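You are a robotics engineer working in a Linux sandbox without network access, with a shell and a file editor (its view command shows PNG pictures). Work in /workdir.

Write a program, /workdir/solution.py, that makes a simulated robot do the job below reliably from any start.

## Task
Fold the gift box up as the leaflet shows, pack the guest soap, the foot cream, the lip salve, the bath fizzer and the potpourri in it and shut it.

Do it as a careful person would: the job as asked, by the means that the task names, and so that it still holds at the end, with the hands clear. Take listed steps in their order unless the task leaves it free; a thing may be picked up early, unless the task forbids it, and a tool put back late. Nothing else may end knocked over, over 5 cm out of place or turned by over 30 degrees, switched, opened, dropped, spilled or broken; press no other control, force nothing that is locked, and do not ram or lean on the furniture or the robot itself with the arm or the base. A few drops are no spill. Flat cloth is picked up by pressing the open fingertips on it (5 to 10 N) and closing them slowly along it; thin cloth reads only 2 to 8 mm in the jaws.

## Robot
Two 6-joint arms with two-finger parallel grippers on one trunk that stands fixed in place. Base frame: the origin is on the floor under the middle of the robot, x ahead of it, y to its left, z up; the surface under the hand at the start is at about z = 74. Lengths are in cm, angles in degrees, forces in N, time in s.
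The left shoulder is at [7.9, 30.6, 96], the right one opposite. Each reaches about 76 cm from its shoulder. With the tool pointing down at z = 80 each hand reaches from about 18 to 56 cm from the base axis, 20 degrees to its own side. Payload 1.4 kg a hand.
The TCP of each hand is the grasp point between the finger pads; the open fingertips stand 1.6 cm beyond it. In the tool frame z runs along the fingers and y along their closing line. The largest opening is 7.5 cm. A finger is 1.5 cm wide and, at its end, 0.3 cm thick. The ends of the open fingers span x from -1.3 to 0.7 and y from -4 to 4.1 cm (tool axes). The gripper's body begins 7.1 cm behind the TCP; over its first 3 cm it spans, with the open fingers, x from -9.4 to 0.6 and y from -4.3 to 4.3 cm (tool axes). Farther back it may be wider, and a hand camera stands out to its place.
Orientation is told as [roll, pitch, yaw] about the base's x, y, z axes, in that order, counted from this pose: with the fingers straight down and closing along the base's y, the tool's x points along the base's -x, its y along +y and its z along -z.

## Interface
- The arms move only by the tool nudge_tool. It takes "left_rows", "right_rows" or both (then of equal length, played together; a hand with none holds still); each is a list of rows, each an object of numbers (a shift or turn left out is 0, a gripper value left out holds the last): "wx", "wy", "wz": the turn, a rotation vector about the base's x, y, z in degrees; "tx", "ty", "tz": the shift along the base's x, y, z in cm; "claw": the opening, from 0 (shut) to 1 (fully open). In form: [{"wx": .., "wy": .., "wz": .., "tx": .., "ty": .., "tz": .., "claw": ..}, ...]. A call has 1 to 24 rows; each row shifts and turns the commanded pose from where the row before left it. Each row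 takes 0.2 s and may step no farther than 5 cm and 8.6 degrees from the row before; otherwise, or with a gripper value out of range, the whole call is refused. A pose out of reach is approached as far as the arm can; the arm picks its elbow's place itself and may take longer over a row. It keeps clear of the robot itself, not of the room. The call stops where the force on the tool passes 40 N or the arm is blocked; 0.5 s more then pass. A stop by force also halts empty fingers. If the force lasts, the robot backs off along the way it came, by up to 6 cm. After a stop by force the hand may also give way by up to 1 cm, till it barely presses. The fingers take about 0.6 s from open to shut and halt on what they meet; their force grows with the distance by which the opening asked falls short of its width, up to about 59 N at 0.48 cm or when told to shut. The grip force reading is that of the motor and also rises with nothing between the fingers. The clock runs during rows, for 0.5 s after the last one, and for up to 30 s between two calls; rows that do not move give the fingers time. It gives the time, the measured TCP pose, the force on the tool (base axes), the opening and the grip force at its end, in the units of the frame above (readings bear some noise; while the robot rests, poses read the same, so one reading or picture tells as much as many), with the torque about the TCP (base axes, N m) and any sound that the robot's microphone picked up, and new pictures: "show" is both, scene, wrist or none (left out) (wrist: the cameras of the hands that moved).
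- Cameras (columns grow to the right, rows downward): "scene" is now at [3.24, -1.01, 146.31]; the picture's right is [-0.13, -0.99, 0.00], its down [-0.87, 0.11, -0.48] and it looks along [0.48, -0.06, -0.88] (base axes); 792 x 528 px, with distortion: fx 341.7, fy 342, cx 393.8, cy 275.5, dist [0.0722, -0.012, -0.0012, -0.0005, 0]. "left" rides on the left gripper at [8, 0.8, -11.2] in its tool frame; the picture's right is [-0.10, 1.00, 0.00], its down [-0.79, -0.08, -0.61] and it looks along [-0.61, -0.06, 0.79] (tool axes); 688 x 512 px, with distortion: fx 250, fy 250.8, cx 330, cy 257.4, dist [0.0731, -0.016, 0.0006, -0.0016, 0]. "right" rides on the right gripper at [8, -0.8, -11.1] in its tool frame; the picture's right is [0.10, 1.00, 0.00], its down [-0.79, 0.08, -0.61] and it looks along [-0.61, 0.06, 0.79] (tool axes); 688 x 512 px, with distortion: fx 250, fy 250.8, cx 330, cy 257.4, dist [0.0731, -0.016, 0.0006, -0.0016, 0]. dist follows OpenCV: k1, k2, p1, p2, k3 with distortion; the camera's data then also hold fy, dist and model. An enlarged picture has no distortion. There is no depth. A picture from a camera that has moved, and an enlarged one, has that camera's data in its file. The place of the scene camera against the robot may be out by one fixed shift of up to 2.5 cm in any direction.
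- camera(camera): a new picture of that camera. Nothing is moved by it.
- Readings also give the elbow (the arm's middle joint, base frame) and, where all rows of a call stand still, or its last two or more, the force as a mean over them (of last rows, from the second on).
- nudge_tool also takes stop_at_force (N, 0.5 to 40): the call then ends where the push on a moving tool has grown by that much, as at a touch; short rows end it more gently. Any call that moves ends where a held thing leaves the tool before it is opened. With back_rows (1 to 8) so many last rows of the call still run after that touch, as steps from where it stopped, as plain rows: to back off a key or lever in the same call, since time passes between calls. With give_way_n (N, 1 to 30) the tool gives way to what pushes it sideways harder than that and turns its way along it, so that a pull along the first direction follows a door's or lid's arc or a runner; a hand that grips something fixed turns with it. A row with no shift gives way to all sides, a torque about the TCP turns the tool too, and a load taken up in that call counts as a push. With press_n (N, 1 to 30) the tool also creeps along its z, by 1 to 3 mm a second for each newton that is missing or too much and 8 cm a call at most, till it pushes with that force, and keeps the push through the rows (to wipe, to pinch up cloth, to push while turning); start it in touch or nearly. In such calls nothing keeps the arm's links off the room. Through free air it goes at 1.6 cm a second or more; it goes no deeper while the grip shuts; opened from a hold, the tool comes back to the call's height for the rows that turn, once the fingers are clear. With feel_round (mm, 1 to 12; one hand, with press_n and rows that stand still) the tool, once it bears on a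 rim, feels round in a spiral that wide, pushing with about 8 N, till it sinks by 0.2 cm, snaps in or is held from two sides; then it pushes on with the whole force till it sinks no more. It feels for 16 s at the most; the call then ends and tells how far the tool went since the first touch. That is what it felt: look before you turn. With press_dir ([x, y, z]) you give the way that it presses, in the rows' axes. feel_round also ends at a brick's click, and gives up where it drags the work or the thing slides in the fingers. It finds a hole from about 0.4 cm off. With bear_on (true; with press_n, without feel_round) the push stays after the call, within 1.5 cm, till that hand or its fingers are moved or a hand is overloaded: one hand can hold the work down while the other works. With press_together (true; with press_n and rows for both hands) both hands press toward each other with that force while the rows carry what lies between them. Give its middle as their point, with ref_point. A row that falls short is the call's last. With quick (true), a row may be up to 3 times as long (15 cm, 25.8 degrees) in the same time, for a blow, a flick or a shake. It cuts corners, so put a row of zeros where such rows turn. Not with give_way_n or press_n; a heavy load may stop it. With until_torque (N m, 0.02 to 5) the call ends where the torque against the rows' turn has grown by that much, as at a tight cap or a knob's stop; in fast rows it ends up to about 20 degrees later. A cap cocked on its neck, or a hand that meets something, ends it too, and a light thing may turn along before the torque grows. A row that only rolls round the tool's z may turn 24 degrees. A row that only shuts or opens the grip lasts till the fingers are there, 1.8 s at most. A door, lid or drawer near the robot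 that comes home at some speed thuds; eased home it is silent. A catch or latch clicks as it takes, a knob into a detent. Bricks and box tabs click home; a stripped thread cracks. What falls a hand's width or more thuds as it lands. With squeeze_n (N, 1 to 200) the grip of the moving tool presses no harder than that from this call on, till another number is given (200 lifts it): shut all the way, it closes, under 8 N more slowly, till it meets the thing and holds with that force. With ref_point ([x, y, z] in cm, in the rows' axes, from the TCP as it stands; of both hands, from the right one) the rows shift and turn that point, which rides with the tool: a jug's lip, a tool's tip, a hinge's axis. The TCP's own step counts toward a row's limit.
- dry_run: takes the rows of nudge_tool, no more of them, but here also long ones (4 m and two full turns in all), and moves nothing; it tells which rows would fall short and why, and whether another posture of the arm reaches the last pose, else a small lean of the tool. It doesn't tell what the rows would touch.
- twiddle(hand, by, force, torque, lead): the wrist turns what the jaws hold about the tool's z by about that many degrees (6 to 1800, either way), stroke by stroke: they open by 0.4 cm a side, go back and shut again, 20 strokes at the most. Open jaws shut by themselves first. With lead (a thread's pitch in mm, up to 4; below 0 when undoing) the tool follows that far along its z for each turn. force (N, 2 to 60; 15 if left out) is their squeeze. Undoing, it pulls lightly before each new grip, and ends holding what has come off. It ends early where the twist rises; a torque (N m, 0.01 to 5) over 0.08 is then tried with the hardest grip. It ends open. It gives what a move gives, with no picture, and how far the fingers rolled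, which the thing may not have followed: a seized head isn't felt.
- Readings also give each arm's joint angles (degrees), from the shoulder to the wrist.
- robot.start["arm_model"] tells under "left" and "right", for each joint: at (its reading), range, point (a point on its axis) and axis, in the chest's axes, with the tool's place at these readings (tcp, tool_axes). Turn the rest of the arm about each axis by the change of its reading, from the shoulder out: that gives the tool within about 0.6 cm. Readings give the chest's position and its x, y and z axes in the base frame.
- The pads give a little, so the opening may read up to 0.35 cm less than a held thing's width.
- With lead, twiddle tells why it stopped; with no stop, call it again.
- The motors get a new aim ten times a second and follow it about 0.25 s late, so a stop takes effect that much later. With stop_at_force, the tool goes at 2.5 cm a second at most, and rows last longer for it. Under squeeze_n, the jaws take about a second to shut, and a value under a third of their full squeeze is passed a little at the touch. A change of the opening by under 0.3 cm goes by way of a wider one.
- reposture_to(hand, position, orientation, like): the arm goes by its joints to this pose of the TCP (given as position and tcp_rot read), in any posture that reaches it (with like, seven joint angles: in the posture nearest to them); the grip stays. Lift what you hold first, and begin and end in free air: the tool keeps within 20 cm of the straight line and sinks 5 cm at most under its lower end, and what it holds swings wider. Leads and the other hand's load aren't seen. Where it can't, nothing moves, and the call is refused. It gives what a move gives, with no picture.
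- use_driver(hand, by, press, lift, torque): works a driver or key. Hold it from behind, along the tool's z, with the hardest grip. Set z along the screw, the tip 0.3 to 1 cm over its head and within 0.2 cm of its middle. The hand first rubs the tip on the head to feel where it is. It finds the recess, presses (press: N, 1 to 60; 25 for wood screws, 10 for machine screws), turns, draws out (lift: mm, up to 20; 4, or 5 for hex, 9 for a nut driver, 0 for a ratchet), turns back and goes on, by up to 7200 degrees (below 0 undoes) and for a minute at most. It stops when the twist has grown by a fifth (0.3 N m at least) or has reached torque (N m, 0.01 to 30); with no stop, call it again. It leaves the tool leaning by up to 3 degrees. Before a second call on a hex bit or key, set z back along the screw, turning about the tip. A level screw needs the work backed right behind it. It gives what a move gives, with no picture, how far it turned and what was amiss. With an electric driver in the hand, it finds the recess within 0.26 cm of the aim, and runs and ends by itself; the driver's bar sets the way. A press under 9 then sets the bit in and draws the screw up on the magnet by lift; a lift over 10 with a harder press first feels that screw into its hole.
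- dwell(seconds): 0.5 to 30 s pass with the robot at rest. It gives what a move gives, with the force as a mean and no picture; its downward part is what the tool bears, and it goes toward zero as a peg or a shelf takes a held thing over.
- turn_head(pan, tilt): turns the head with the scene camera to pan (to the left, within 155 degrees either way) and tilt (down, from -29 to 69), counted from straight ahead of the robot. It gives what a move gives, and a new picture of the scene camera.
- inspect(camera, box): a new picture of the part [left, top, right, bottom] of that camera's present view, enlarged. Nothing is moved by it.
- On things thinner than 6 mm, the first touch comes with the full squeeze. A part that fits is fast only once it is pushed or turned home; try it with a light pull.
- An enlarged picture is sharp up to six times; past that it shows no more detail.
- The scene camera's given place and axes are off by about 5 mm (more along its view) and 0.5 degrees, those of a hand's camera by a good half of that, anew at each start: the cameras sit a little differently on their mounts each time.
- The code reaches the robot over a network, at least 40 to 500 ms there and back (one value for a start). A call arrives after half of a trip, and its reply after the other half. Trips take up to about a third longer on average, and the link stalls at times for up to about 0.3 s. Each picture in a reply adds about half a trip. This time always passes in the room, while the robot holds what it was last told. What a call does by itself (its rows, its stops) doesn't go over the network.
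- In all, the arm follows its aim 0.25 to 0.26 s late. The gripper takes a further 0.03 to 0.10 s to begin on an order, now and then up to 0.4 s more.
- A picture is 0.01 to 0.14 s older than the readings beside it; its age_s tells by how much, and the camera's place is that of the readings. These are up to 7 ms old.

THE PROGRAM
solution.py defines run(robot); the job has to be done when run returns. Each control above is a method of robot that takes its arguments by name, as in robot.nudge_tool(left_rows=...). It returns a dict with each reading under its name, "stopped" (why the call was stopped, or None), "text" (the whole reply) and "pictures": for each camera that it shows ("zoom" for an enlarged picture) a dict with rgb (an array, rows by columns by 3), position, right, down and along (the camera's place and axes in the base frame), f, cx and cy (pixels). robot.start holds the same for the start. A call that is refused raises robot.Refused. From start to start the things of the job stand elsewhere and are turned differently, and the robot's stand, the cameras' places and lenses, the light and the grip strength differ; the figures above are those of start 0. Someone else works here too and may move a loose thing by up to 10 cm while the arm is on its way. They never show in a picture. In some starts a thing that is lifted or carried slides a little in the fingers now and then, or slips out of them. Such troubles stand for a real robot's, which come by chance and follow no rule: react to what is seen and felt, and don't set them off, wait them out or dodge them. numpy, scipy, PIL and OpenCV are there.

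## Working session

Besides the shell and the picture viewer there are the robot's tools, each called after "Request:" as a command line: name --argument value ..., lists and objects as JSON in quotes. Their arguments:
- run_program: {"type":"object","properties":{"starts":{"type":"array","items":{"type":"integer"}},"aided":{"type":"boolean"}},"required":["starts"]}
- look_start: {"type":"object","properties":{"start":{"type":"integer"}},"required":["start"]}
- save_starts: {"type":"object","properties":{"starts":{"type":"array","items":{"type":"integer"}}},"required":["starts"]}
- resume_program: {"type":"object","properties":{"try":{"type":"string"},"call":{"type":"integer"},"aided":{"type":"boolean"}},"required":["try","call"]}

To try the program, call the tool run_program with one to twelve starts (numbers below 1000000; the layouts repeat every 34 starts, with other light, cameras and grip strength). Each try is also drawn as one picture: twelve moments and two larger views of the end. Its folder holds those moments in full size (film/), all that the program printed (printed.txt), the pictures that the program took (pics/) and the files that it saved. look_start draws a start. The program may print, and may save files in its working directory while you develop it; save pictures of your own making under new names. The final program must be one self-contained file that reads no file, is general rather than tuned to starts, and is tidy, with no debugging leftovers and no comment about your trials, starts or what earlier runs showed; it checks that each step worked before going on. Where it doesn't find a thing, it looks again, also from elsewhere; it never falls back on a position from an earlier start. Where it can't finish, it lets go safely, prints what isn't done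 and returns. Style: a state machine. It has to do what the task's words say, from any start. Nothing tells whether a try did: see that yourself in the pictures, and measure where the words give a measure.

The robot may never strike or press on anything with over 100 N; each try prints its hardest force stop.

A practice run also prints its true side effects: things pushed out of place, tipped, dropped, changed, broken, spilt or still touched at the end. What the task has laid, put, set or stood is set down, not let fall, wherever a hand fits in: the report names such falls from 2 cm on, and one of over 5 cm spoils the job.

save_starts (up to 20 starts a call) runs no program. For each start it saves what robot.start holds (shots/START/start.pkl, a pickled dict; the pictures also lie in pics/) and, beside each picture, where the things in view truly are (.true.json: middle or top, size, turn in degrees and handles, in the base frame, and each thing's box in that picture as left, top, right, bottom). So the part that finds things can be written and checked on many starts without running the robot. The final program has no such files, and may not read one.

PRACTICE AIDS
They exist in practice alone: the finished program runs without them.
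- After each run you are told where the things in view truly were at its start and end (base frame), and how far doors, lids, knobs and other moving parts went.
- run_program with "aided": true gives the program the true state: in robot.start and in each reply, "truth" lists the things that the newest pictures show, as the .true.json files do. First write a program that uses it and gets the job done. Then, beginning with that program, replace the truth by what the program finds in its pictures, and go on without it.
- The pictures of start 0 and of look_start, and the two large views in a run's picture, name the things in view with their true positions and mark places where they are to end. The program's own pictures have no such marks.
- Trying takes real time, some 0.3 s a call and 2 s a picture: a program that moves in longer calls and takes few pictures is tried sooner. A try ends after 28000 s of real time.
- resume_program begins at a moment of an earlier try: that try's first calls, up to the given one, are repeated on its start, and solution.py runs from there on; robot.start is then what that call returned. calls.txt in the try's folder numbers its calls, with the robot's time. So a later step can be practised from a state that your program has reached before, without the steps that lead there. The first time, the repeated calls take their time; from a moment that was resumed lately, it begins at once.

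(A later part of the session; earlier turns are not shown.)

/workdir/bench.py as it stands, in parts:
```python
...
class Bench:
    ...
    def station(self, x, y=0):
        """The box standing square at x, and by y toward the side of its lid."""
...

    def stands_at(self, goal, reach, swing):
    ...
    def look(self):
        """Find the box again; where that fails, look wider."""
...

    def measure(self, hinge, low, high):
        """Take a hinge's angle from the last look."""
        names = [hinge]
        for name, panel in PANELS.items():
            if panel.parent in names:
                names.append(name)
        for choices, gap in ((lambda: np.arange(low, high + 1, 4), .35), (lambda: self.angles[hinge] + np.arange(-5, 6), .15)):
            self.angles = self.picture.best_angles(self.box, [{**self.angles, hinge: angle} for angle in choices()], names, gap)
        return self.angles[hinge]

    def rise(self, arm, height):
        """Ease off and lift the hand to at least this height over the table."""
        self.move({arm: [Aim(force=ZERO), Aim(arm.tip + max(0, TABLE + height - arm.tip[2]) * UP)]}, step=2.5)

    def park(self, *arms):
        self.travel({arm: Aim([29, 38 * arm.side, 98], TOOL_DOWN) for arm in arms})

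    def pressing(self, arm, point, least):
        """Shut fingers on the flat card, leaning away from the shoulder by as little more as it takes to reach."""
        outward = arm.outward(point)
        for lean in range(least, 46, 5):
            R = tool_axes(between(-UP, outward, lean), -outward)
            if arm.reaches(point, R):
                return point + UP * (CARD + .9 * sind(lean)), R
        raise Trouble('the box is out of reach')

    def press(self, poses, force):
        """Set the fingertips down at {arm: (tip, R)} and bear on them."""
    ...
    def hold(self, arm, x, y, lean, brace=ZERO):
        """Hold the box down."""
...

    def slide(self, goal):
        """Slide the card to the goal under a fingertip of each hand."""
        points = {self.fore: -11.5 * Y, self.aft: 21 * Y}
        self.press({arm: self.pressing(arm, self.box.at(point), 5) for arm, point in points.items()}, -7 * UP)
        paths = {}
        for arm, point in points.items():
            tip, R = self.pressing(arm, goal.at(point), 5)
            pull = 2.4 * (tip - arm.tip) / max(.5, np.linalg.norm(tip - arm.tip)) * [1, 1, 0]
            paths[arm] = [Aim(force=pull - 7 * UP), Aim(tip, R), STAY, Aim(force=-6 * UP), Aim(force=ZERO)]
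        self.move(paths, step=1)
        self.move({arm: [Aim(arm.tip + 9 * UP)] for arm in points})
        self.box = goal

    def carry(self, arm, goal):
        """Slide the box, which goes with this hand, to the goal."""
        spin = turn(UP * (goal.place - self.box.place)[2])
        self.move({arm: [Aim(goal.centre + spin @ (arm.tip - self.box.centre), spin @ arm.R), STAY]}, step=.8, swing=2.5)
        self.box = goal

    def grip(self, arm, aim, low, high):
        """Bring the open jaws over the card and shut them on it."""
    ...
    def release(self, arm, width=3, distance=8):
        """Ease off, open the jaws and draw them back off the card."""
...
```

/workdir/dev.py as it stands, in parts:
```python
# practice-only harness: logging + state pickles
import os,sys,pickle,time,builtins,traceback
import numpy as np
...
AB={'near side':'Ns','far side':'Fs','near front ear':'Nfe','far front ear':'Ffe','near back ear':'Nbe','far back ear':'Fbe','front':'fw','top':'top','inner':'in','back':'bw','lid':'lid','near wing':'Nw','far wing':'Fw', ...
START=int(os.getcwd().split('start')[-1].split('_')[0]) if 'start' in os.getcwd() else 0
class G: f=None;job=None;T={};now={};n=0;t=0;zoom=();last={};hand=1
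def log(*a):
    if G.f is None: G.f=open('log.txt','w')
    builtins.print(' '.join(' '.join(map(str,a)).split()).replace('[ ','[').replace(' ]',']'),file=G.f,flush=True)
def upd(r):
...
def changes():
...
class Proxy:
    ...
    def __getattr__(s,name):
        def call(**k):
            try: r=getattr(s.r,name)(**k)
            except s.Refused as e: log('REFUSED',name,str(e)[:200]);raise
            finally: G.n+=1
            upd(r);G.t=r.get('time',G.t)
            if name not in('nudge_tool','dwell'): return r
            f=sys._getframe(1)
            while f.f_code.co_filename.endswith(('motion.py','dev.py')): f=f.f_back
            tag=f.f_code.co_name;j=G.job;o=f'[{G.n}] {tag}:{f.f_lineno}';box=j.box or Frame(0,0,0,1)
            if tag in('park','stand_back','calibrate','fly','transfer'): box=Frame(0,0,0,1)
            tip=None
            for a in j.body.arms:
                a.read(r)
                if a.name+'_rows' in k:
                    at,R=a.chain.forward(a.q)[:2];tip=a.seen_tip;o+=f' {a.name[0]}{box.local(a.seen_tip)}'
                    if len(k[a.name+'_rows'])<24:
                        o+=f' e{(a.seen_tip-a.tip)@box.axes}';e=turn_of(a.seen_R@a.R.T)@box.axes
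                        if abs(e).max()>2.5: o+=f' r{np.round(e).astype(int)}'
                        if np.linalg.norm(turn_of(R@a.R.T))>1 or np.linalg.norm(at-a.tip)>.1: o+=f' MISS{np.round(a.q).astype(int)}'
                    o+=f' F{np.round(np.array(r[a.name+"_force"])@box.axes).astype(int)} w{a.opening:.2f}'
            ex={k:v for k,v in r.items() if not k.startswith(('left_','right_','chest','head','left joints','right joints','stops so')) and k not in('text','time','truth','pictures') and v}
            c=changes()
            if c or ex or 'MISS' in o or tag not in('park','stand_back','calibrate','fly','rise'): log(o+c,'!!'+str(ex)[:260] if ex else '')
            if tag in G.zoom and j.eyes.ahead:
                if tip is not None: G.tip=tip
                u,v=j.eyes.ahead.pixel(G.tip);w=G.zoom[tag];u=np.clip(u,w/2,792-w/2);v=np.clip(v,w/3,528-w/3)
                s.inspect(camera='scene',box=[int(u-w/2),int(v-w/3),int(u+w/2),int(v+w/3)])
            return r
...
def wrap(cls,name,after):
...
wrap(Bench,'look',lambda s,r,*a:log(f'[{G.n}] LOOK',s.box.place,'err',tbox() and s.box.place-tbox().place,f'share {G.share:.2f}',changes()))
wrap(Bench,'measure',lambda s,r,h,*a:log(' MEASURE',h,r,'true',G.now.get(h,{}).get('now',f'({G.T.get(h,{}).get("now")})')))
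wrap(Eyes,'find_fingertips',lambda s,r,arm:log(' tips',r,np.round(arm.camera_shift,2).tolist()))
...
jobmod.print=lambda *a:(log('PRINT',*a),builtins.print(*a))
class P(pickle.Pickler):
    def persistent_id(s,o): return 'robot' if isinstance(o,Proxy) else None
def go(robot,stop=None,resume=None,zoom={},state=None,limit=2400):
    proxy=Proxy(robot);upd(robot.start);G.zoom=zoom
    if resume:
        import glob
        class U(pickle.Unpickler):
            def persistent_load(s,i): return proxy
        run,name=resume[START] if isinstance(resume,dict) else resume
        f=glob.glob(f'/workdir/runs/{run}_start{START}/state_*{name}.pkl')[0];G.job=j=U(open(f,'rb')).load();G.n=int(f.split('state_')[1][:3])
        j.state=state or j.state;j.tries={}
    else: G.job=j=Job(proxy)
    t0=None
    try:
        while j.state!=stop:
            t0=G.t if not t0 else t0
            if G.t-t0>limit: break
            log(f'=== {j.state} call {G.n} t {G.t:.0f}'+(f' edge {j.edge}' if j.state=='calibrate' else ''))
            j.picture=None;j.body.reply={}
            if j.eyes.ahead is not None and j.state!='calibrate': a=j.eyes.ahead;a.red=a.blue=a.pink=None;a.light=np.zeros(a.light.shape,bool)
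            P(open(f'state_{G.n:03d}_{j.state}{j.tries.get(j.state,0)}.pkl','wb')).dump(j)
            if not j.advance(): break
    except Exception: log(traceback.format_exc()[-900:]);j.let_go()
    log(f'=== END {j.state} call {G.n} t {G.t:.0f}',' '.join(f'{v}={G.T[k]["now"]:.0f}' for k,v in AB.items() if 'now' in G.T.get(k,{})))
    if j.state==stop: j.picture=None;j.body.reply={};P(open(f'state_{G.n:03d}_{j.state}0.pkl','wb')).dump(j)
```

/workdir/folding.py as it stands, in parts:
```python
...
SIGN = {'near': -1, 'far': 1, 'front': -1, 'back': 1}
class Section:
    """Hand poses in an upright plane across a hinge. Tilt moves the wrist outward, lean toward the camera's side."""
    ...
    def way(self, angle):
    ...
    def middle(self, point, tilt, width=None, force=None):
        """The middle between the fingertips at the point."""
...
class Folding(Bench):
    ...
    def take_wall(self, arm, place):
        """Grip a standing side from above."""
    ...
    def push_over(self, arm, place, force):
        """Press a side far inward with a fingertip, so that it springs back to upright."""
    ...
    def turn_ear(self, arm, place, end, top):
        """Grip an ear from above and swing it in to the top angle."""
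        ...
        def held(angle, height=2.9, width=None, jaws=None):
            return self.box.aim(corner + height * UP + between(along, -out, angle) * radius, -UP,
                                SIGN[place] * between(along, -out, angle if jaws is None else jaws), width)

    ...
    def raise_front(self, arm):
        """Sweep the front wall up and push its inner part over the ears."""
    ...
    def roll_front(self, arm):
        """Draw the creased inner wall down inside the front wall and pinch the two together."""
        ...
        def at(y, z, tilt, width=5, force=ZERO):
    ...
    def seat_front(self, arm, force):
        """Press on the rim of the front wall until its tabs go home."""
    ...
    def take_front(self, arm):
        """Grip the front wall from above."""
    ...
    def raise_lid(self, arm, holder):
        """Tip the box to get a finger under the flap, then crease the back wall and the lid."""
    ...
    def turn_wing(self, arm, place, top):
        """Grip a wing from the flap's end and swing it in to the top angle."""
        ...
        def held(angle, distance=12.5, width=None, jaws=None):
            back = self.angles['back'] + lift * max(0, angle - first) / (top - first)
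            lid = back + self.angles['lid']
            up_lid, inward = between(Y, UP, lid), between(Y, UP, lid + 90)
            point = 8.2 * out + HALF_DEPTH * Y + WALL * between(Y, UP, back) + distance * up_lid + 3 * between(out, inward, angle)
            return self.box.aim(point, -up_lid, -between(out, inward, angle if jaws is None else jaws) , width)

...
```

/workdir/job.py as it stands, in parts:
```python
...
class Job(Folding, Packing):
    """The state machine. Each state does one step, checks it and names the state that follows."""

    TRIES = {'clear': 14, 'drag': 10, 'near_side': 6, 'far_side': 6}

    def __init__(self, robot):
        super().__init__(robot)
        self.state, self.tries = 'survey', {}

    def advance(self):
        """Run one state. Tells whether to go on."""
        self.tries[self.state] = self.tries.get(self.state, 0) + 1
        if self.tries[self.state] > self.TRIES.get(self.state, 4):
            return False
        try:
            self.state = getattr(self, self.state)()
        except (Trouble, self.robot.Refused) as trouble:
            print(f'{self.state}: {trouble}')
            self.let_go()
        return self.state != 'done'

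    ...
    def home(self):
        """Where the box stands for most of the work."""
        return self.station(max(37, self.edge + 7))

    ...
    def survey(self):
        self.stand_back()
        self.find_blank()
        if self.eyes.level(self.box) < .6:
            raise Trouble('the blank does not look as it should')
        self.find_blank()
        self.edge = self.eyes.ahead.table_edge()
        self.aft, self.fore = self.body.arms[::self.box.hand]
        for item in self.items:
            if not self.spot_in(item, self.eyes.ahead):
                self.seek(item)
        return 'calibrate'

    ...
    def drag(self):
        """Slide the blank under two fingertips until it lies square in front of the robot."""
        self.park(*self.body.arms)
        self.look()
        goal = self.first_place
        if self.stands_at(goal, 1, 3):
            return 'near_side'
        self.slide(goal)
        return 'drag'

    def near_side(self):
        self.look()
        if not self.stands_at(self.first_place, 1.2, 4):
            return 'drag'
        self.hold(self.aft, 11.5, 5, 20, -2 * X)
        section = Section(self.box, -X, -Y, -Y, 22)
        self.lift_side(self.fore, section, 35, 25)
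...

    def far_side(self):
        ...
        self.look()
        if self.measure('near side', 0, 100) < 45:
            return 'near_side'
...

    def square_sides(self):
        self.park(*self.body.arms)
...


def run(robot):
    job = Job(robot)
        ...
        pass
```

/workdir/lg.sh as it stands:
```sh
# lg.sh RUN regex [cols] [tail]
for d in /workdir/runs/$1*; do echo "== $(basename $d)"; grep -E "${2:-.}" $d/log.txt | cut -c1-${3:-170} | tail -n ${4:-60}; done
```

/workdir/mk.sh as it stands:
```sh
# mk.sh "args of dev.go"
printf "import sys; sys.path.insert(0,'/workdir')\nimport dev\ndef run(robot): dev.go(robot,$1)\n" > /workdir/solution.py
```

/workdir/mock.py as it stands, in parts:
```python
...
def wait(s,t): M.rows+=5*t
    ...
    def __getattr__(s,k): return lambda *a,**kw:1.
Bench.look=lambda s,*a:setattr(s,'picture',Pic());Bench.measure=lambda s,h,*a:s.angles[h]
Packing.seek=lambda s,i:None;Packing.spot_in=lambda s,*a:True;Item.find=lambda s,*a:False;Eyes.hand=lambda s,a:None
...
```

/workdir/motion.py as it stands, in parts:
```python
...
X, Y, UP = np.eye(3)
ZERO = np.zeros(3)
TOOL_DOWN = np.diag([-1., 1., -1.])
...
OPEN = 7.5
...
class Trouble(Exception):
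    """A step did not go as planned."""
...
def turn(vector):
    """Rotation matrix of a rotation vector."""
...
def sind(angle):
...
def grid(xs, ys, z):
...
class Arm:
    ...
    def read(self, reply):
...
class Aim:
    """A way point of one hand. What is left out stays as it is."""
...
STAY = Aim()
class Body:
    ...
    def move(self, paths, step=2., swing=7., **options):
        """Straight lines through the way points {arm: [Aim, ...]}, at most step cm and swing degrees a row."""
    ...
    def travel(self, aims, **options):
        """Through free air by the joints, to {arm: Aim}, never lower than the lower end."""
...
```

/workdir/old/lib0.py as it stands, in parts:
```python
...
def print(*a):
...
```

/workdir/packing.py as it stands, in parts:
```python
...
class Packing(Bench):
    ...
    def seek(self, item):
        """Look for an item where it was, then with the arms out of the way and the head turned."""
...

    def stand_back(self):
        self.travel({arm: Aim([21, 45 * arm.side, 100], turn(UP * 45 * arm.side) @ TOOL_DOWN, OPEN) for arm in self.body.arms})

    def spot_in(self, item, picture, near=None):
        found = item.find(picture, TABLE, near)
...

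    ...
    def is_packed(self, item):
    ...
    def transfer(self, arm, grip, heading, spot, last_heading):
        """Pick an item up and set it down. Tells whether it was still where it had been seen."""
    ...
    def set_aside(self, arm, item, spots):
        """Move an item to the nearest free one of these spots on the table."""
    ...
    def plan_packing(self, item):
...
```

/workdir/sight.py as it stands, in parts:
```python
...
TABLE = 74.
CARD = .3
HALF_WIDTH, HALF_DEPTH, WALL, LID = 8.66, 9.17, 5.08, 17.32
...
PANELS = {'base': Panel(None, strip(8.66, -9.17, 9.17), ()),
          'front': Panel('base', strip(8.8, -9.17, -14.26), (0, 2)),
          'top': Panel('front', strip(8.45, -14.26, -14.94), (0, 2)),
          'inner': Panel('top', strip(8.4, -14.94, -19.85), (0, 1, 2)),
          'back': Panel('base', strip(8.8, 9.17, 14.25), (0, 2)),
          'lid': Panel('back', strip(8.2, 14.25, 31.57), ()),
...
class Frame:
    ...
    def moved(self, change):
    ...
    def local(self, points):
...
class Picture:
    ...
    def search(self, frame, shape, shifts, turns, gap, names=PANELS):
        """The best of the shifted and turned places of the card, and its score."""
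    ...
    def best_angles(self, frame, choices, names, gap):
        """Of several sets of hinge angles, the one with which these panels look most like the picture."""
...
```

```bash
cd /workdir; python3 - <<'E'
s=open('bench.py').read()
a=s.index("    def slide(");b=s.index("    def carry(")
s=s[:a]+'''    def slide(self, goal):
        """Slide the card to the goal under a fingertip of each hand, making up for what they slip."""
        points = {self.fore: -11.5 * Y, self.aft: 21 * Y}
        self.press({arm: self.pressing(arm, self.box.at(point), 5) for arm, point in points.items()}, -10 * UP)
        for _ in range(4):
            paths = {}
            for arm, point in points.items():
                shift = goal.at(point) - self.box.at(point)
                pull = 3 * shift / max(2, np.linalg.norm(shift))
                paths[arm] = [Aim(force=pull - 10 * UP), Aim(*self.pressing(arm, np.r_[(arm.tip + shift)[:2], TABLE], 5)), STAY]
            self.move(paths, step=1)
            self.box = self.box.moved(.8 * (goal.place - self.box.place))
            self.look()
            if self.stands_at(goal, .7, 2):
                break
        self.move({arm: [Aim(arm.seen_tip, force=ZERO), Aim(arm.seen_tip + 9 * UP)] for arm in points})

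'''+s[b:]
s=s.replace("return point + UP * (CARD + .9 * sind(lean)), R","return point + UP * (CARD / 2 + .9 * sind(lean)), R")
open('bench.py','w').write(s)
s=open('job.py').read()
s=s.replace("self.hold(self.aft, 11.5, 5, 20, -2 * X)","self.hold(self.aft, 11.5, 7, 15, -2 * X)").replace("Section(self.box, -X, -Y, -Y, 22)","Section(self.box, -X, -Y, -3 * Y, 22)")
s=s.replace("if self.stands_at(goal, 1, 3):","if self.stands_at(goal, 1.2, 4):").replace("self.first_place, 1.2, 4)","self.first_place, 1.4, 5)")
open('job.py','w').write(s)
s=open('dev.py').read()
s=s.replace('''            c=changes()
''','''            c=changes();L,R=j.body.arms
            if G.margin and tip is not None and np.linalg.norm(L.seen_tip-R.seen_tip)<32:
                a=L if 'left_rows' in k else R;d=s.dry_run(**{a.name+'_rows':[dict(ty=-a.side*.5)]*8})
                m=re.search(r'ows? (\\d+)[^.]*other arm',d['text']);c=(f' GAP{(int(m[1])-1)/2}' if m else '')+c
''').replace("import os,","import re,os,").replace("class G: ","class G: margin=False;").replace("limit=2400):","limit=2400,margin=False):").replace("G.zoom=zoom","G.zoom=zoom;G.margin=margin")
s=s.replace("'!!'+str(ex)[:260]","'!!'+str(list(ex.values()))[:200]")
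s=s.replace("not in('park','stand_back','calibrate','fly','rise')","not in('park','stand_back','calibrate','fly','rise','hand','press')")
open('dev.py','w').write(s)
E
python3 mock.py q 0 | cut -c1-100; sh mk.sh "resume=('050','drag0'),limit=130,margin=True"
```

```text
0 done t=165 {}
```

Request:
resume_program --try "050_start0" --call 76 --aided true

```text
start 0: the program ran to its end; ended at 231 s after 72 calls; force stops 0; side effects: none; picture: runs/053_start0/film.png
truly, at the start (base frame, cm): gift box middle [42.8, -14.4, 74.1], turned -22.0 degrees; guest soap middle [36.8, -38.8, 75.0], turned -4.0 degrees; gift box inside top [42.8, -14.3, 74.3], turned -22.0 degrees; foot cream middle [54.9, -48.8, 75.0], turned -142.0 degrees; lip salve middle [57.5, -39.0, 74.8], turned -171.0 degrees; bath fizzer middle [49.0, 37.0, 75.0], turned 44.0 degrees; potpourri middle [28.2, 11.4, 75.0], turned 17.0 degrees; gift box inner wall middle [36.2, -30.6, 74.1], turned to 0.0 degrees (shut 90.0, open 0.0); gift box wall top middle [37.3, -28.0, 74.1], turned to -0.0 degrees (shut 90.0, open 0.0); gift box front wall middle [38.4, -25.3, 74.1], turned to -0.0 degrees (shut 90.0, open 0.0); gift box left front ear middle [28.0, -21.1, 74.1], turned to -0.0 degrees (shut 90.0, open 0.0); gift box right front ear middle [48.7, -29.5, 74.1], turned to -0.0 degrees (shut 90.0, open 0.0); gift box left side middle [32.4, -10.2, 74.1], turned to 0.0 degrees (shut 90.0, open 0.0); gift box right side middle [53.2, -18.6, 74.1], turned to 0.0 degrees (shut 90.0, open 0.0); gift box left lid wing middle [42.0, 11.0, 74.1], turned to 0.0 degrees (shut 90.0, open 0.0); gift box back wall middle [47.1, -3.5, 74.1], turned to -0.0 degrees (shut 90.0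, open 0.0)
truly, at the end (base frame, cm): gift box middle [37.1, 2.5, 74.1], turned -1.0 degrees; guest soap middle [36.8, -38.8, 75.0], turned -4.0 degrees; gift box inside top [37.1, 2.6, 74.3], turned -1.0 degrees; foot cream middle [54.9, -48.8, 75.0], turned -142.0 degrees; lip salve middle [57.5, -39.0, 74.8], turned -171.0 degrees; bath fizzer middle [48.5, 48.3, 75.0], turned 59.0 degrees; potpourri middle [30.9, 48.6, 75.0], turned 119.0 degrees; gift box lid flap middle [37.9, 36.1, 74.2], turned to 0.2 degrees (shut 90.0, open 0.0); gift box left lid wing middle [27.5, 26.0, 74.2], turned to 1.4 degrees (shut 90.0, open 0.0); gift box lid middle [37.7, 25.4, 74.2], turned to -0.0 degrees (shut 90.0, open 0.0); gift box left back ear middle [28.1, 14.4, 76.6], turned to -0.9 degrees (shut 90.0, open 0.0); gift box right lid wing middle [47.9, 25.5, 74.2], turned to 1.3 degrees (shut 90.0, open 0.0); gift box inner wall middle [36.7, -15.0, 74.3], turned to 0.0 degrees (shut 90.0, open 0.0); gift box back wall middle [37.4, 14.2, 74.2], turned to 0.0 degrees (shut 90.0, open 0.0); gift box left front ear middle [27.5, -9.1, 76.6], turned to -1.4 degrees (shut 90.0, open 0.0); gift box wall top middle [36.7, -12.2, 74.2], turned to 0.8 degrees (shut 90.0, open 0.0)
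truly, parts that move: gift box inner wall turns from 90 (shut) to 0 (open) degrees: 0 at the start, 0 to 0.1 on the way, 0 at the end; gift box wall top turns from 90 (shut) to 0 (open) degrees: -0 at the start, -0 to 1 on the way, 0.8 at the end; gift box front wall turns from 90 (shut) to 0 (open) degrees: -0 at the start, -0 to 2 on the way, 0.9 at the end; gift box left front ear turns from 90 (shut) to 0 (open) degrees: -0 at the start, -2.4 to 0.1 on the way, -1.4 at the end; gift box right front ear turns from 90 (shut) to 0 (open) degrees: -0 at the start, -3.7 to 1.1 on the way, -1.1 at the end; gift box left side turns from 90 (shut) to 0 (open) degrees: 0 at the start, 0 to 136.2 on the way, 76.5 at the end; gift box right side turns from 90 (shut) to 0 (open) degrees: 0 at the start, 0 to 137.2 on the way, 77.7 at the end; gift box left lid wing turns from 90 (shut) to 0 (open) degrees: 0 at the start, 0 to 1.4 on the way, 1.4 at the end
```

```bash
cd /workdir; sh lg.sh 053 . 160 60
```

```text
== 053_start0
=== drag call 76 t 0
[77] park:61 l[29.2 37.8 23.8] e[0.2 -0.2 -0.2] F[3 1 1] w5.78 r[29.1 -38.1 24.] e[0.1 -0.1 0.] F[-2 2 -1] w7.51 box[42.8 -14.4 -22.]
[78] LOOK [42.4 -15. -21.4] err [-0.4 -0.6 0.6] share 0.90
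[82] slide:92 l[-14.7 32.2 0.4] e[1.1 -0.3 0.2] r[0 -3 0] F[6 -2 9] w0.00 r[-4. 0.9 0.4] e[-0.1 -1.4 0.1] r[-3 0 0] F[-1 -8 12] w0.00 box[40.6 -1.8 -6.]
[83] LOOK [40.1 -2.5 -5.4] err [-0.5 -0.7 0.6] share 0.77
[84] slide:92 l[-4.5 25.3 0.4] e[1. -0.4 0.1] r[-1 -3 0] F[6 -4 8] w0.00 r[-0. -7.6 0.4] e[-0.6 -1.1 0.2] F[-2 -6 12] w0.00 box[40.2 0.8 -2.]
[85] LOOK [39.6 0. -1.2] err [-0.6 -0.8 0.8] share 0.76
[86] slide:97 l[-2.3 23.1 9.3] e[-0.1 0. -0.1] F[-1 0 -2] w0.00 r[-0.1 -10.2 9.2] e[-0. -0.1 -0.1] F[-1 -1 -2] w0.00 box[40.1 0.9 -2.]
=== drag call 86 t 135
[88] LOOK [39.6 0.1 -1.1] err [-0.5 -0.8 0.9] share 0.92
=== near_side call 88 t 138
[89] LOOK [39.6 0.1 -1.1] err [-0.5 -0.8 0.9] share 0.93
[93] catch:43 r[-11.6 -5.1 6.4] e[-0. -0.6 -0.1] F[-1 -2 1] w7.48 GAP2.5
[95] catch:44 r[-11.5 -4.5 1.7] e[0.1 0. 0.2] F[0 1 2] w7.48
[97] catch:45 r[-9.8 -4.7 0.6] e[-0.5 -0.1 0.3] F[-5 -1 4] w7.51
[99] catch:54 r[-9.1 -4.9 2.6] e[-0.7 -1.1 -0.7] F[-4 -2 -6] w7.51 box[40.6 0.5 1.]t5 Fs=5 bw=2
[101] lift_side:62 r[-7.3 -4.8 10.9] e[-0.1 -1. -0.4] F[-4 -4 -3] w6.08 box[41.5 0.4 1.]t26 Ns=5 Fs=26 bw=8 Fw=2
[103] lift_side:63 r[-8.4 -5. 9.8] e[-2. -1.2 -1.2] r[-3 5 1] F[-1 4 2] w3.54 box[41.6 0.2 2.]t24 Fs=24
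[105] lift_side:64 r[-8.3 -4.7 10.] e[-0.3 -0.8 -0.2] r[-3 0 1] F[1 1 1] w0.19 box[41.4 0.3 2.]t19 Ns=46 Fs=19 bw=5
[107] rise:58 l[11.3 6.9 5.8] e[-0.2 -0.1 -0.2] F[0 0 -2] w0.00 box[42.8 1. 1.]t20 Ns=42 Fs=13 bw=-2
[109] near_side:137 l[7.4 22.1 15.8] e[-0.1 0.1 -0.2] F[5 -1 -1] w0.00 box[42.9 1.1 1.]t20
[111] roll_side:73 r[-9.8 -2.6 4.6] e[1.3 0.4 2.] r[1 -3 0] F[-5 -6 14] w0.19 box[39.2 1.8 -2.] Ns=88 bw=0
[112] roll_side:74 r[-9.4 -2.5 3.5] e[0.2 0.5 1.7] F[-7 -3 5] w0.19 box[36.3 1.9 -2.] Ns=136 Fs=10 Nfe=-2
[113] roll_side:75 Nbe=-2
[114] roll_side:76 r[-11.8 -2. 4.7] e[-0.1 1. 0.7] F[2 3 1] w0.19 box[37.8 2.5 -2.] Ns=79
[115] release:113 r[-13.4 -6.1 11.1] e[-0.1 -0.1 -0.1] F[-1 1 -3] w2.00
=== far_side call 115 t 178
[117] LOOK [37.4 1.7 -1.] err [-0.4 -0.8 1.] share 0.79
MEASURE near side 75 true (77.2)
[118] take_wall:88 r[-11. -0.2 8.9] e[0. -0.2 -0.1] F[-1 0 1] w5.00
[119] grip:107 r[-9.1 0.1 2.3] e[0.1 0.1 -0.2] F[-1 -2 2] w0.19 box[37.6 2.5 -2.] Ns=84
[120] carry:102 r[-11.8 0.2 2.4] e[0.3 0.1 -0.1] F[3 2 -1] w0.19 box[35.1 2.8 -1.]
[121] far_side:149 r[-8.8 -0.1 2.2] e[0.5 -0.1 -0.2] F[2 4 8] w0.19 box[35. 2.8 -1.]
[122] LOOK [34.6 1.9 -0.4] err [-0.4 -0.9 0.6] share 0.55
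[123] catch:43 l[11.3 7.7 6.9] e[-0.3 0.2 0.4] F[-12 7 -1] w7.51
[125] catch:44 l[11.5 7.5 1.5] e[-0.1 -0. -0.] F[-5 3 2] w7.51
[127] catch:45 l[9.6 7.3 0.5] e[0.3 -0.2 0.2] F[6 -2 2] w7.51
[129] catch:54 l[8.6 6.6 3.4] e[0.4 -0.2 0.1] F[-1 3 -1] w7.51 box[34.7 3. 0.]t7 Ns=91 Fs=12 bw=2
[131] lift_side:62 l[6.2 6.6 11.5] e[-0.8 -0.3 0.2] F[6 -1 -2] w6.02 box[33.7 3. 0.]t27 Ns=112 Fs=16 fw=2
[133] lift_side:63 l[5.9 6.5 12.9] e[1. -0.3 0.2] F[8 0 1] w3.48 box[33.2 3. 0.]t34 Ns=118 Fs=19
[135] lift_side:64 l[6.2 6.4 12.9] e[-0.4 -0.4 0.6] F[-6 1 0] w0.19 box[33.3 3. 0.]t32 Ns=116 Fs=41
[137] release:113 r[-10. -1.4 5.9] e[-0.4 0. -0.2] F[0 4 -2] w3.00 box[32.5 3.2 0.]t30 Ns=103
[139] rise:58 r[-9.7 -1.3 11.9] e[-0.1 0.1 -0.1] F[-1 -1 -4] w3.00 box[31.9 3.5 -1.]t32 Ns=77 Fs=38 fw=0
[142] roll_side:73 l[10.3 5.6 3.7] e[-0.7 -0.4 1.2] F[5 -2 5] w0.22 box[36.6 2.3 -1.] Fs=89 bw=0
[143] roll_side:74 l[9.6 5.4 2.6] e[0.2 -0.6 0.8] F[2 0 6] w0.19 box[38.8 1.9 0.] Fs=137
[144] roll_side:75 Ffe=-4 Fbe=-4
[145] roll_side:76 l[11.3 5.8 4.2] e[-0.2 -0.2 0.2] F[-11 2 0] w0.19 box[37.1 2.4 -1.]t1 Fs=78 Ffe=-1 Fbe=-1 bw=-2
[146] release:113 l[13. 8.8 11.1] e[-0.1 -0.2 -0.1] F[-11 3 -2] w2.00 box[37.1 2.5 -1.] bw=0
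=== square_sides call 146 t 228
[148] LOOK [36.6 1.6 -0.9] err [-0.5 -0.9 0.1] share 0.87
MEASURE near side 75 true (76.5)
MEASURE far side 79 true (77.7)
=== END done call 148 t 231 Ns=76 Fs=78 Nfe=-1 Ffe=-1 Nbe=-1 Fbe=-1 fw=1 top=1 in=0 bw=0 lid=-0 Nw=1 Fw=1 flap=0
```

```bash
cd /workdir
python3 - <<'E'
s=open('bench.py').read()
a=s.index("    def measure(");b=s.index("    def rise(")
s=s[:a]+'''    def measure(self, ranges):
        """Take the angles of hinges that hang together, {hinge: (low, high)}, from the last look."""
        names = list(ranges)
        for name, panel in PANELS.items():
            if panel.parent in names and name not in names:
                names.append(name)
        choices = [np.arange(low, high + 1, 3) for low, high in ranges.values()]
        for gap in (.45, .15):
            choices = [{**self.angles, **dict(zip(ranges, values))} for values in itertools.product(*choices)]
            self.angles = self.picture.best_angles(self.box, choices, names, gap)
            choices = [self.angles[name] + np.arange(-6, 7) for name in ranges]

'''+s[b:]
s=s.replace("Aim([29, 38 * arm.side, 98], TOOL_DOWN) for arm in arms})","Aim([22, 45 * arm.side, 99], turn(UP * 45 * arm.side) @ TOOL_DOWN) for arm in arms or self.body.arms})")
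open('bench.py','w').write(s)
s=open('packing.py').read()
a=s.index("    def stand_back(");b=s.index("    def spot_in(")
s=s[:a]+s[b:]
s=s.replace("self.stand_back()","self.park()")
open('packing.py','w').write(s)
s=open('folding.py').read()
s=s.replace("jaws is None else jaws) , width)","jaws is None else jaws), width)")
s+='''
    def turn_flap(self, arm, swing):
        """Grip the flap and swing it toward the box."""
        section, back, lid = Section(self.box, Y, -X, ZERO, 15), self.angles['back'], self.angles['back'] + self.angles['lid']

        def held(angle, radius=1.8, width=None):
            sag = 15 * max(0, angle - self.angles['flap']) / (swing - self.angles['flap'])
            point = HALF_DEPTH * Y + WALL * section.way(back - sag) + LID * section.way(lid - sag) + radius * section.way(lid + angle)
            return section.middle(point, 90 - lid - angle, width)

        self.travel({arm: held(self.angles['flap'], 8, 6)})
        self.grip(arm, held(self.angles['flap']), .06, .7)
        self.move({arm: [held(angle) for angle in np.linspace(self.angles['flap'], swing, 6)[1:]]})
        self.angles['flap'] = 50
        self.move({arm: [held(50)]})
        self.release(arm, 3, 6)

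    def shut_lid(self):
        """Push the back wall up and the lid down with one hand, while a finger of the other guides the flap in."""
        fore, aft = self.fore, self.aft
        behind, ahead = Section(self.box, Y, -X, ZERO, 12), Section(self.box, -Y, -X, ZERO, 12)

        def back(y, z, tilt, force=ZERO):
            return behind.middle(y * Y + (z - .3) * UP - behind.way(-tilt) * OPEN / 2, tilt, OPEN, force)

        def front(y, z, tilt, force=ZERO):
            return ahead.middle(y * Y + (z - .2) * UP, tilt, 0, force)

        self.travel({fore: front(-13, 8, 45), aft: back(34, 9, 55)}, squeeze_n=200)
        self.move({fore: [front(-11, 3, 45), front(-9.8, 3, 45)], aft: [back(25, 5, 55), back(22, 3, 55)]})
        self.move({aft: [back(19.8, 2.7, 55), back(16.4, 3.6, 55, -2 * Y), back(13.4, 3.9, 55, -2.5 * Y), back(10, 3.7, 55, -3 * Y - UP)],
                   fore: [STAY, front(-9.8, 3, 45, 2 * Y), STAY, front(-9.8, 3, 45, 3 * Y)]}, step=.8)
        self.move({aft: [back(9.8, 3.7, 41, -3 * Y - 4 * UP), STAY]}, swing=3)
        self.wait(3)
        self.move({fore: [front(-14, 4, 40), front(-13, 7, 0)], aft: [back(9.8, 3.7, 41, -Y - 4 * UP)]})
        self.move({fore: [front(-11, 7, 0), front(-9.7, 6.2, 0, 4 * Y - UP), front(-6.5, 5.7, 10, 6 * Y - UP), STAY],
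                   aft: [STAY, back(9.8, 3.7, 41, -4 * Y - UP), back(9.8, 3.7, 41, -6 * Y - UP)]}, step=.5)
        self.move({aft: [back(9.8, 3.7, 18, -5 * Y - 10 * UP), STAY]}, swing=2)
        self.move({fore: [front(-10, 6.5, 10), front(-10, 11, 10), front(-6.5, 11, 20)], aft: [back(9.8, 3.7, 18, -Y - 8 * UP)]})
        self.move({fore: [front(-6.5, 5.4, 20, -8 * UP), STAY]}, step=.6)
        self.wait(5)
        self.move({aft: [back(9.8, 3.7, 18), back(12.4, 7, 24), back(14, 14, 24)]})
        self.move({fore: [front(-6.5, 5.4, 20), front(-6.5, 14, 20)]})
'''
open('folding.py','w').write(s)
s=open('job.py').read()
s=s.replace("self.stand_back()","self.park()").replace("self.park(*self.body.arms)","self.park()")
s=s.replace("""        if self.measure('near side', 0, 100) < 45:""","""        self.measure({'near side': (0, 100)})
        if self.angles['near side'] < 45:""")
a=s.index("    def square_sides(");b=s.index("def run(")
s=s[:a]+'''    def check_tray(self):
        """Look at the sides and ears with both hands out of the way, and bring the box back if it has strayed."""
        self.park()
        self.look()
        for place in ('near', 'far'):
            self.measure({place + ' side': (0, 105)})
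            for end in ('front', 'back'):
                self.measure({f'{place} {end} ear': (-30, 120)})
            self.measure({place + ' side': (0, 105)})
        if self.angles['near side'] > 60 and not self.stands_at(self.home, 3, 8):
            self.take_wall(self.fore, 'near')
            self.carry(self.fore, self.home)
            self.release(self.fore)
            self.park()
            self.look()

    def square_sides(self):
        """Bring each side up to a right angle."""
        self.check_tray()
        for place, arm, holder in (('near', self.fore, self.aft), ('far', self.aft, self.fore)):
            angle, sign = self.angles[place + ' side'], SIGN[place]
            if angle < 45:
                return place + '_side'
            if angle < 82 or place not in self.squared:
                self.hold(holder, -2 * sign, -6 * sign, 30, 2 * sign * X)
                self.push_over(arm, place, 15)
                self.rise(holder, 10)
                self.squared.add(place)
                self.angles.update({place + ' side': 87, place + ' front ear': -12, place + ' back ear': -12})
                return 'square_sides'
        return 'ears'

    def ears(self):
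        """Turn in the two ears at one end."""
        self.check_tray()
        for end, arm, holder in (('back', self.aft, self.fore), ('front', self.fore, self.aft)):
            places = [place for place in ('far', 'near') if self.angles[f'{place} {end} ear'] < 78]
            if places:
                self.hold(holder, 0, -5.5 * SIGN[end], 35)
                for place in places:
                    name = f'{place} {end} ear'
                    self.turn_ear(arm, place, end, 153 if self.angles[name] < 60 else 162)
                    self.angles[name] = 87
                self.rise(holder, 10)
                return 'ears'
        return 'front'

    def front(self):
        """Crease the front wall, or roll it in once it is creased."""
        self.park()
        self.look()
        self.measure({'front': (0, 90), 'top': (0, 90)})
        self.hold(self.aft, 0, 5.5, 35, -2 * Y)
        if self.angles['front'] < 25:
            self.raise_front(self.fore)
            self.angles.update(front=50, top=51)
            self.rise(self.aft, 12)
            return 'front'
        doubled = self.roll_front(self.fore)
        self.rise(self.aft, 12)
        if not doubled:
            raise Trouble('the inner wall did not go down')
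        self.angles.update(front=90, top=80, inner=100)
        return 'lock'

    def lock(self):
        """Press the tabs of the inner wall into their slots; each clicks."""
        self.park()
        self.look()
        self.seat_front(self.fore, 10 + 3 * self.tries['lock'])
        return 'hand_over' if self.body.heard.count('click') >= 2 else 'lock'

    def hand_over(self):
        """Bring one item round to the front while the lid still lies flat."""
        for item in self.items:
            if item.centre is None or self.box.local(item.centre)[1] > -HALF_DEPTH:
                self.park()
                self.seek(item)
                spots = self.box.at(grid(np.arange(-9, 9.1, 1.5), np.arange(-24, -14.9, 1.5), 0))
                self.set_aside(self.aft, item, spots[spots[:, 0] > max(30, self.edge + 4.5)])
                self.park()
                self.seek(item)
                return 'hand_over'
        return 'lid'

    def check_lid(self):
        """Look at the back wall, the lid, its wings and its flap, while the front wall is held."""
        if self.fore.width > 0 or self.fore.tip[2] > TABLE + WALL:
            self.park()
            self.look()
            self.take_front(self.fore)
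            self.carry(self.fore, self.station(max(37, self.edge + 9.5), 1))
            self.move({self.fore: [Aim(force=-8 * UP)]})
        self.leave_lid()
        self.look()
        self.measure({'back': (0, 90), 'lid': (0, 60)})
        for name in ('near wing', 'far wing', 'flap'):
            self.measure({name: (-9, 120)})

    def leave_lid(self):
        if self.box.local(self.aft.tip)[1] < 30:
            self.move({self.aft: [Aim(self.aft.tip + self.box.axes @ [-4, 12, 1])]})
        self.park(self.aft)

    def lid(self):
        self.check_lid()
        if self.angles['back'] + self.angles['lid'] > 40:
            return 'wings'
        self.raise_lid(self.aft, self.fore)
        self.angles.update(back=42, lid=28)
        return 'lid'

    def wings(self):
        self.check_lid()
        for place, top in (('far', 148), ('near', 155)):
            name = place + ' wing'
            if self.angles[name] < 79:
                self.turn_wing(self.aft, place, top if self.angles[name] < 55 else top + 9)
                self.angles[name] = 85
                return 'wings'
        return 'flap'

    def flap(self):
        self.check_lid()
        if self.angles['flap'] < 36:
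            self.turn_flap(self.aft, 85)
            return 'flap'
        self.release(self.fore, 4, 9)
        return 'pack'

    def pack(self):
        """Put one item into the box, or first to a place from which that can be done."""
        self.park()
        self.look()
        for item in self.items:
            self.seek(item)
        for item in self.items:
            if not self.is_packed(item):
                plan = self.plan_packing(item)
                if plan:
                    self.transfer(self.fore, *plan)
                else:
                    spots = grid(np.arange(max(36, self.edge + 5), 50, 1.5), self.fore.side * np.arange(18, 45, 1.5), TABLE)
                    self.set_aside(self.fore, item, spots[np.linalg.norm(spots - item.centre, axis=1) > 3])
                return 'pack'
        return 'shut'

    def shut(self):
        self.park()
        self.look()
        self.measure({'back': (20, 95), 'lid': (10, 100)})
        if self.angles['back'] + self.angles['lid'] > 174:
            return 'done'
        self.shut_lid()
        self.angles.update(back=88, lid=93, flap=85)
        return 'shut'


'''+s[b:]
s=s.replace("self.state, self.tries = 'survey', {}","self.state, self.tries, self.squared = 'survey', {}, set()")
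s=s.replace("TRIES = {'clear': 14, 'drag': 10, 'near_side': 6, 'far_side': 6}","TRIES = {'clear': 14, 'drag': 12, 'hand_over': 10, 'pack': 24, 'wings': 8}").replace("self.TRIES.get(self.state, 4)","self.TRIES.get(self.state, 6)")
s=s.replace("return self.station(max(37, self.edge + 7))","return self.station(max(37, self.edge + 7), 1)")
open('job.py','w').write(s)
s=open('mock.py').read()
s=s.replace("Bench.measure=lambda s,h,*a:s.angles[h]","Bench.measure=lambda s,h:0")
open('mock.py','w').write(s)
s=open('dev.py').read()
s=s.replace("""wrap(Bench,'measure',lambda s,r,h,*a:log(' MEASURE',h,r,'true',G.now.get(h,{}).get('now',f'({G.T.get(h,{}).get("now")})')))""","""def _meas(s,r,hs):
    for h in hs: t=G.T.get(h,{}).get('now',np.nan);G.meas[h]=f'{AB[h]}:{s.angles[h]}/{t:.0f}'+('' if h in G.now else '?')
wrap(Bench,'measure',_meas)""").replace("class G: ","class G: meas={};").replace("""    builtins.print(' '.join(' '""","""    if G.meas: builtins.print('MEAS',*G.meas.values(),file=G.f);G.meas={}
    builtins.print(' '.join(' '""")
s=s.replace("j.state=state or j.state;j.tries={}","j.state=state or j.state;j.tries={};j.__dict__={**Job.FRESH(),**j.__dict__}").replace("class P(pickle","Job.FRESH=lambda:dict(squared=set())\nclass P(pickle")
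open('dev.py','w').write(s)
E
python3 mock.py v 0 3 6 7 10 12 14
```

```text
Traceback (most recent call last):
  File "/workdir/mock.py", line 60, in <module>
    for n in sys.argv[2:] or range(20): trial(int(n),sys.argv[1]=='v')
                                        ~~~~~^^^^^^^^^^^^^^^^^^^^^^^^^
  File "/workdir/mock.py", line 55, in trial
    j.state='clear';M.rows=0;M.notes={};M.plans=[];j.stand_back()
                                                   ^^^^^^^^^^^^
AttributeError: 'Job' object has no attribute 'stand_back'
```

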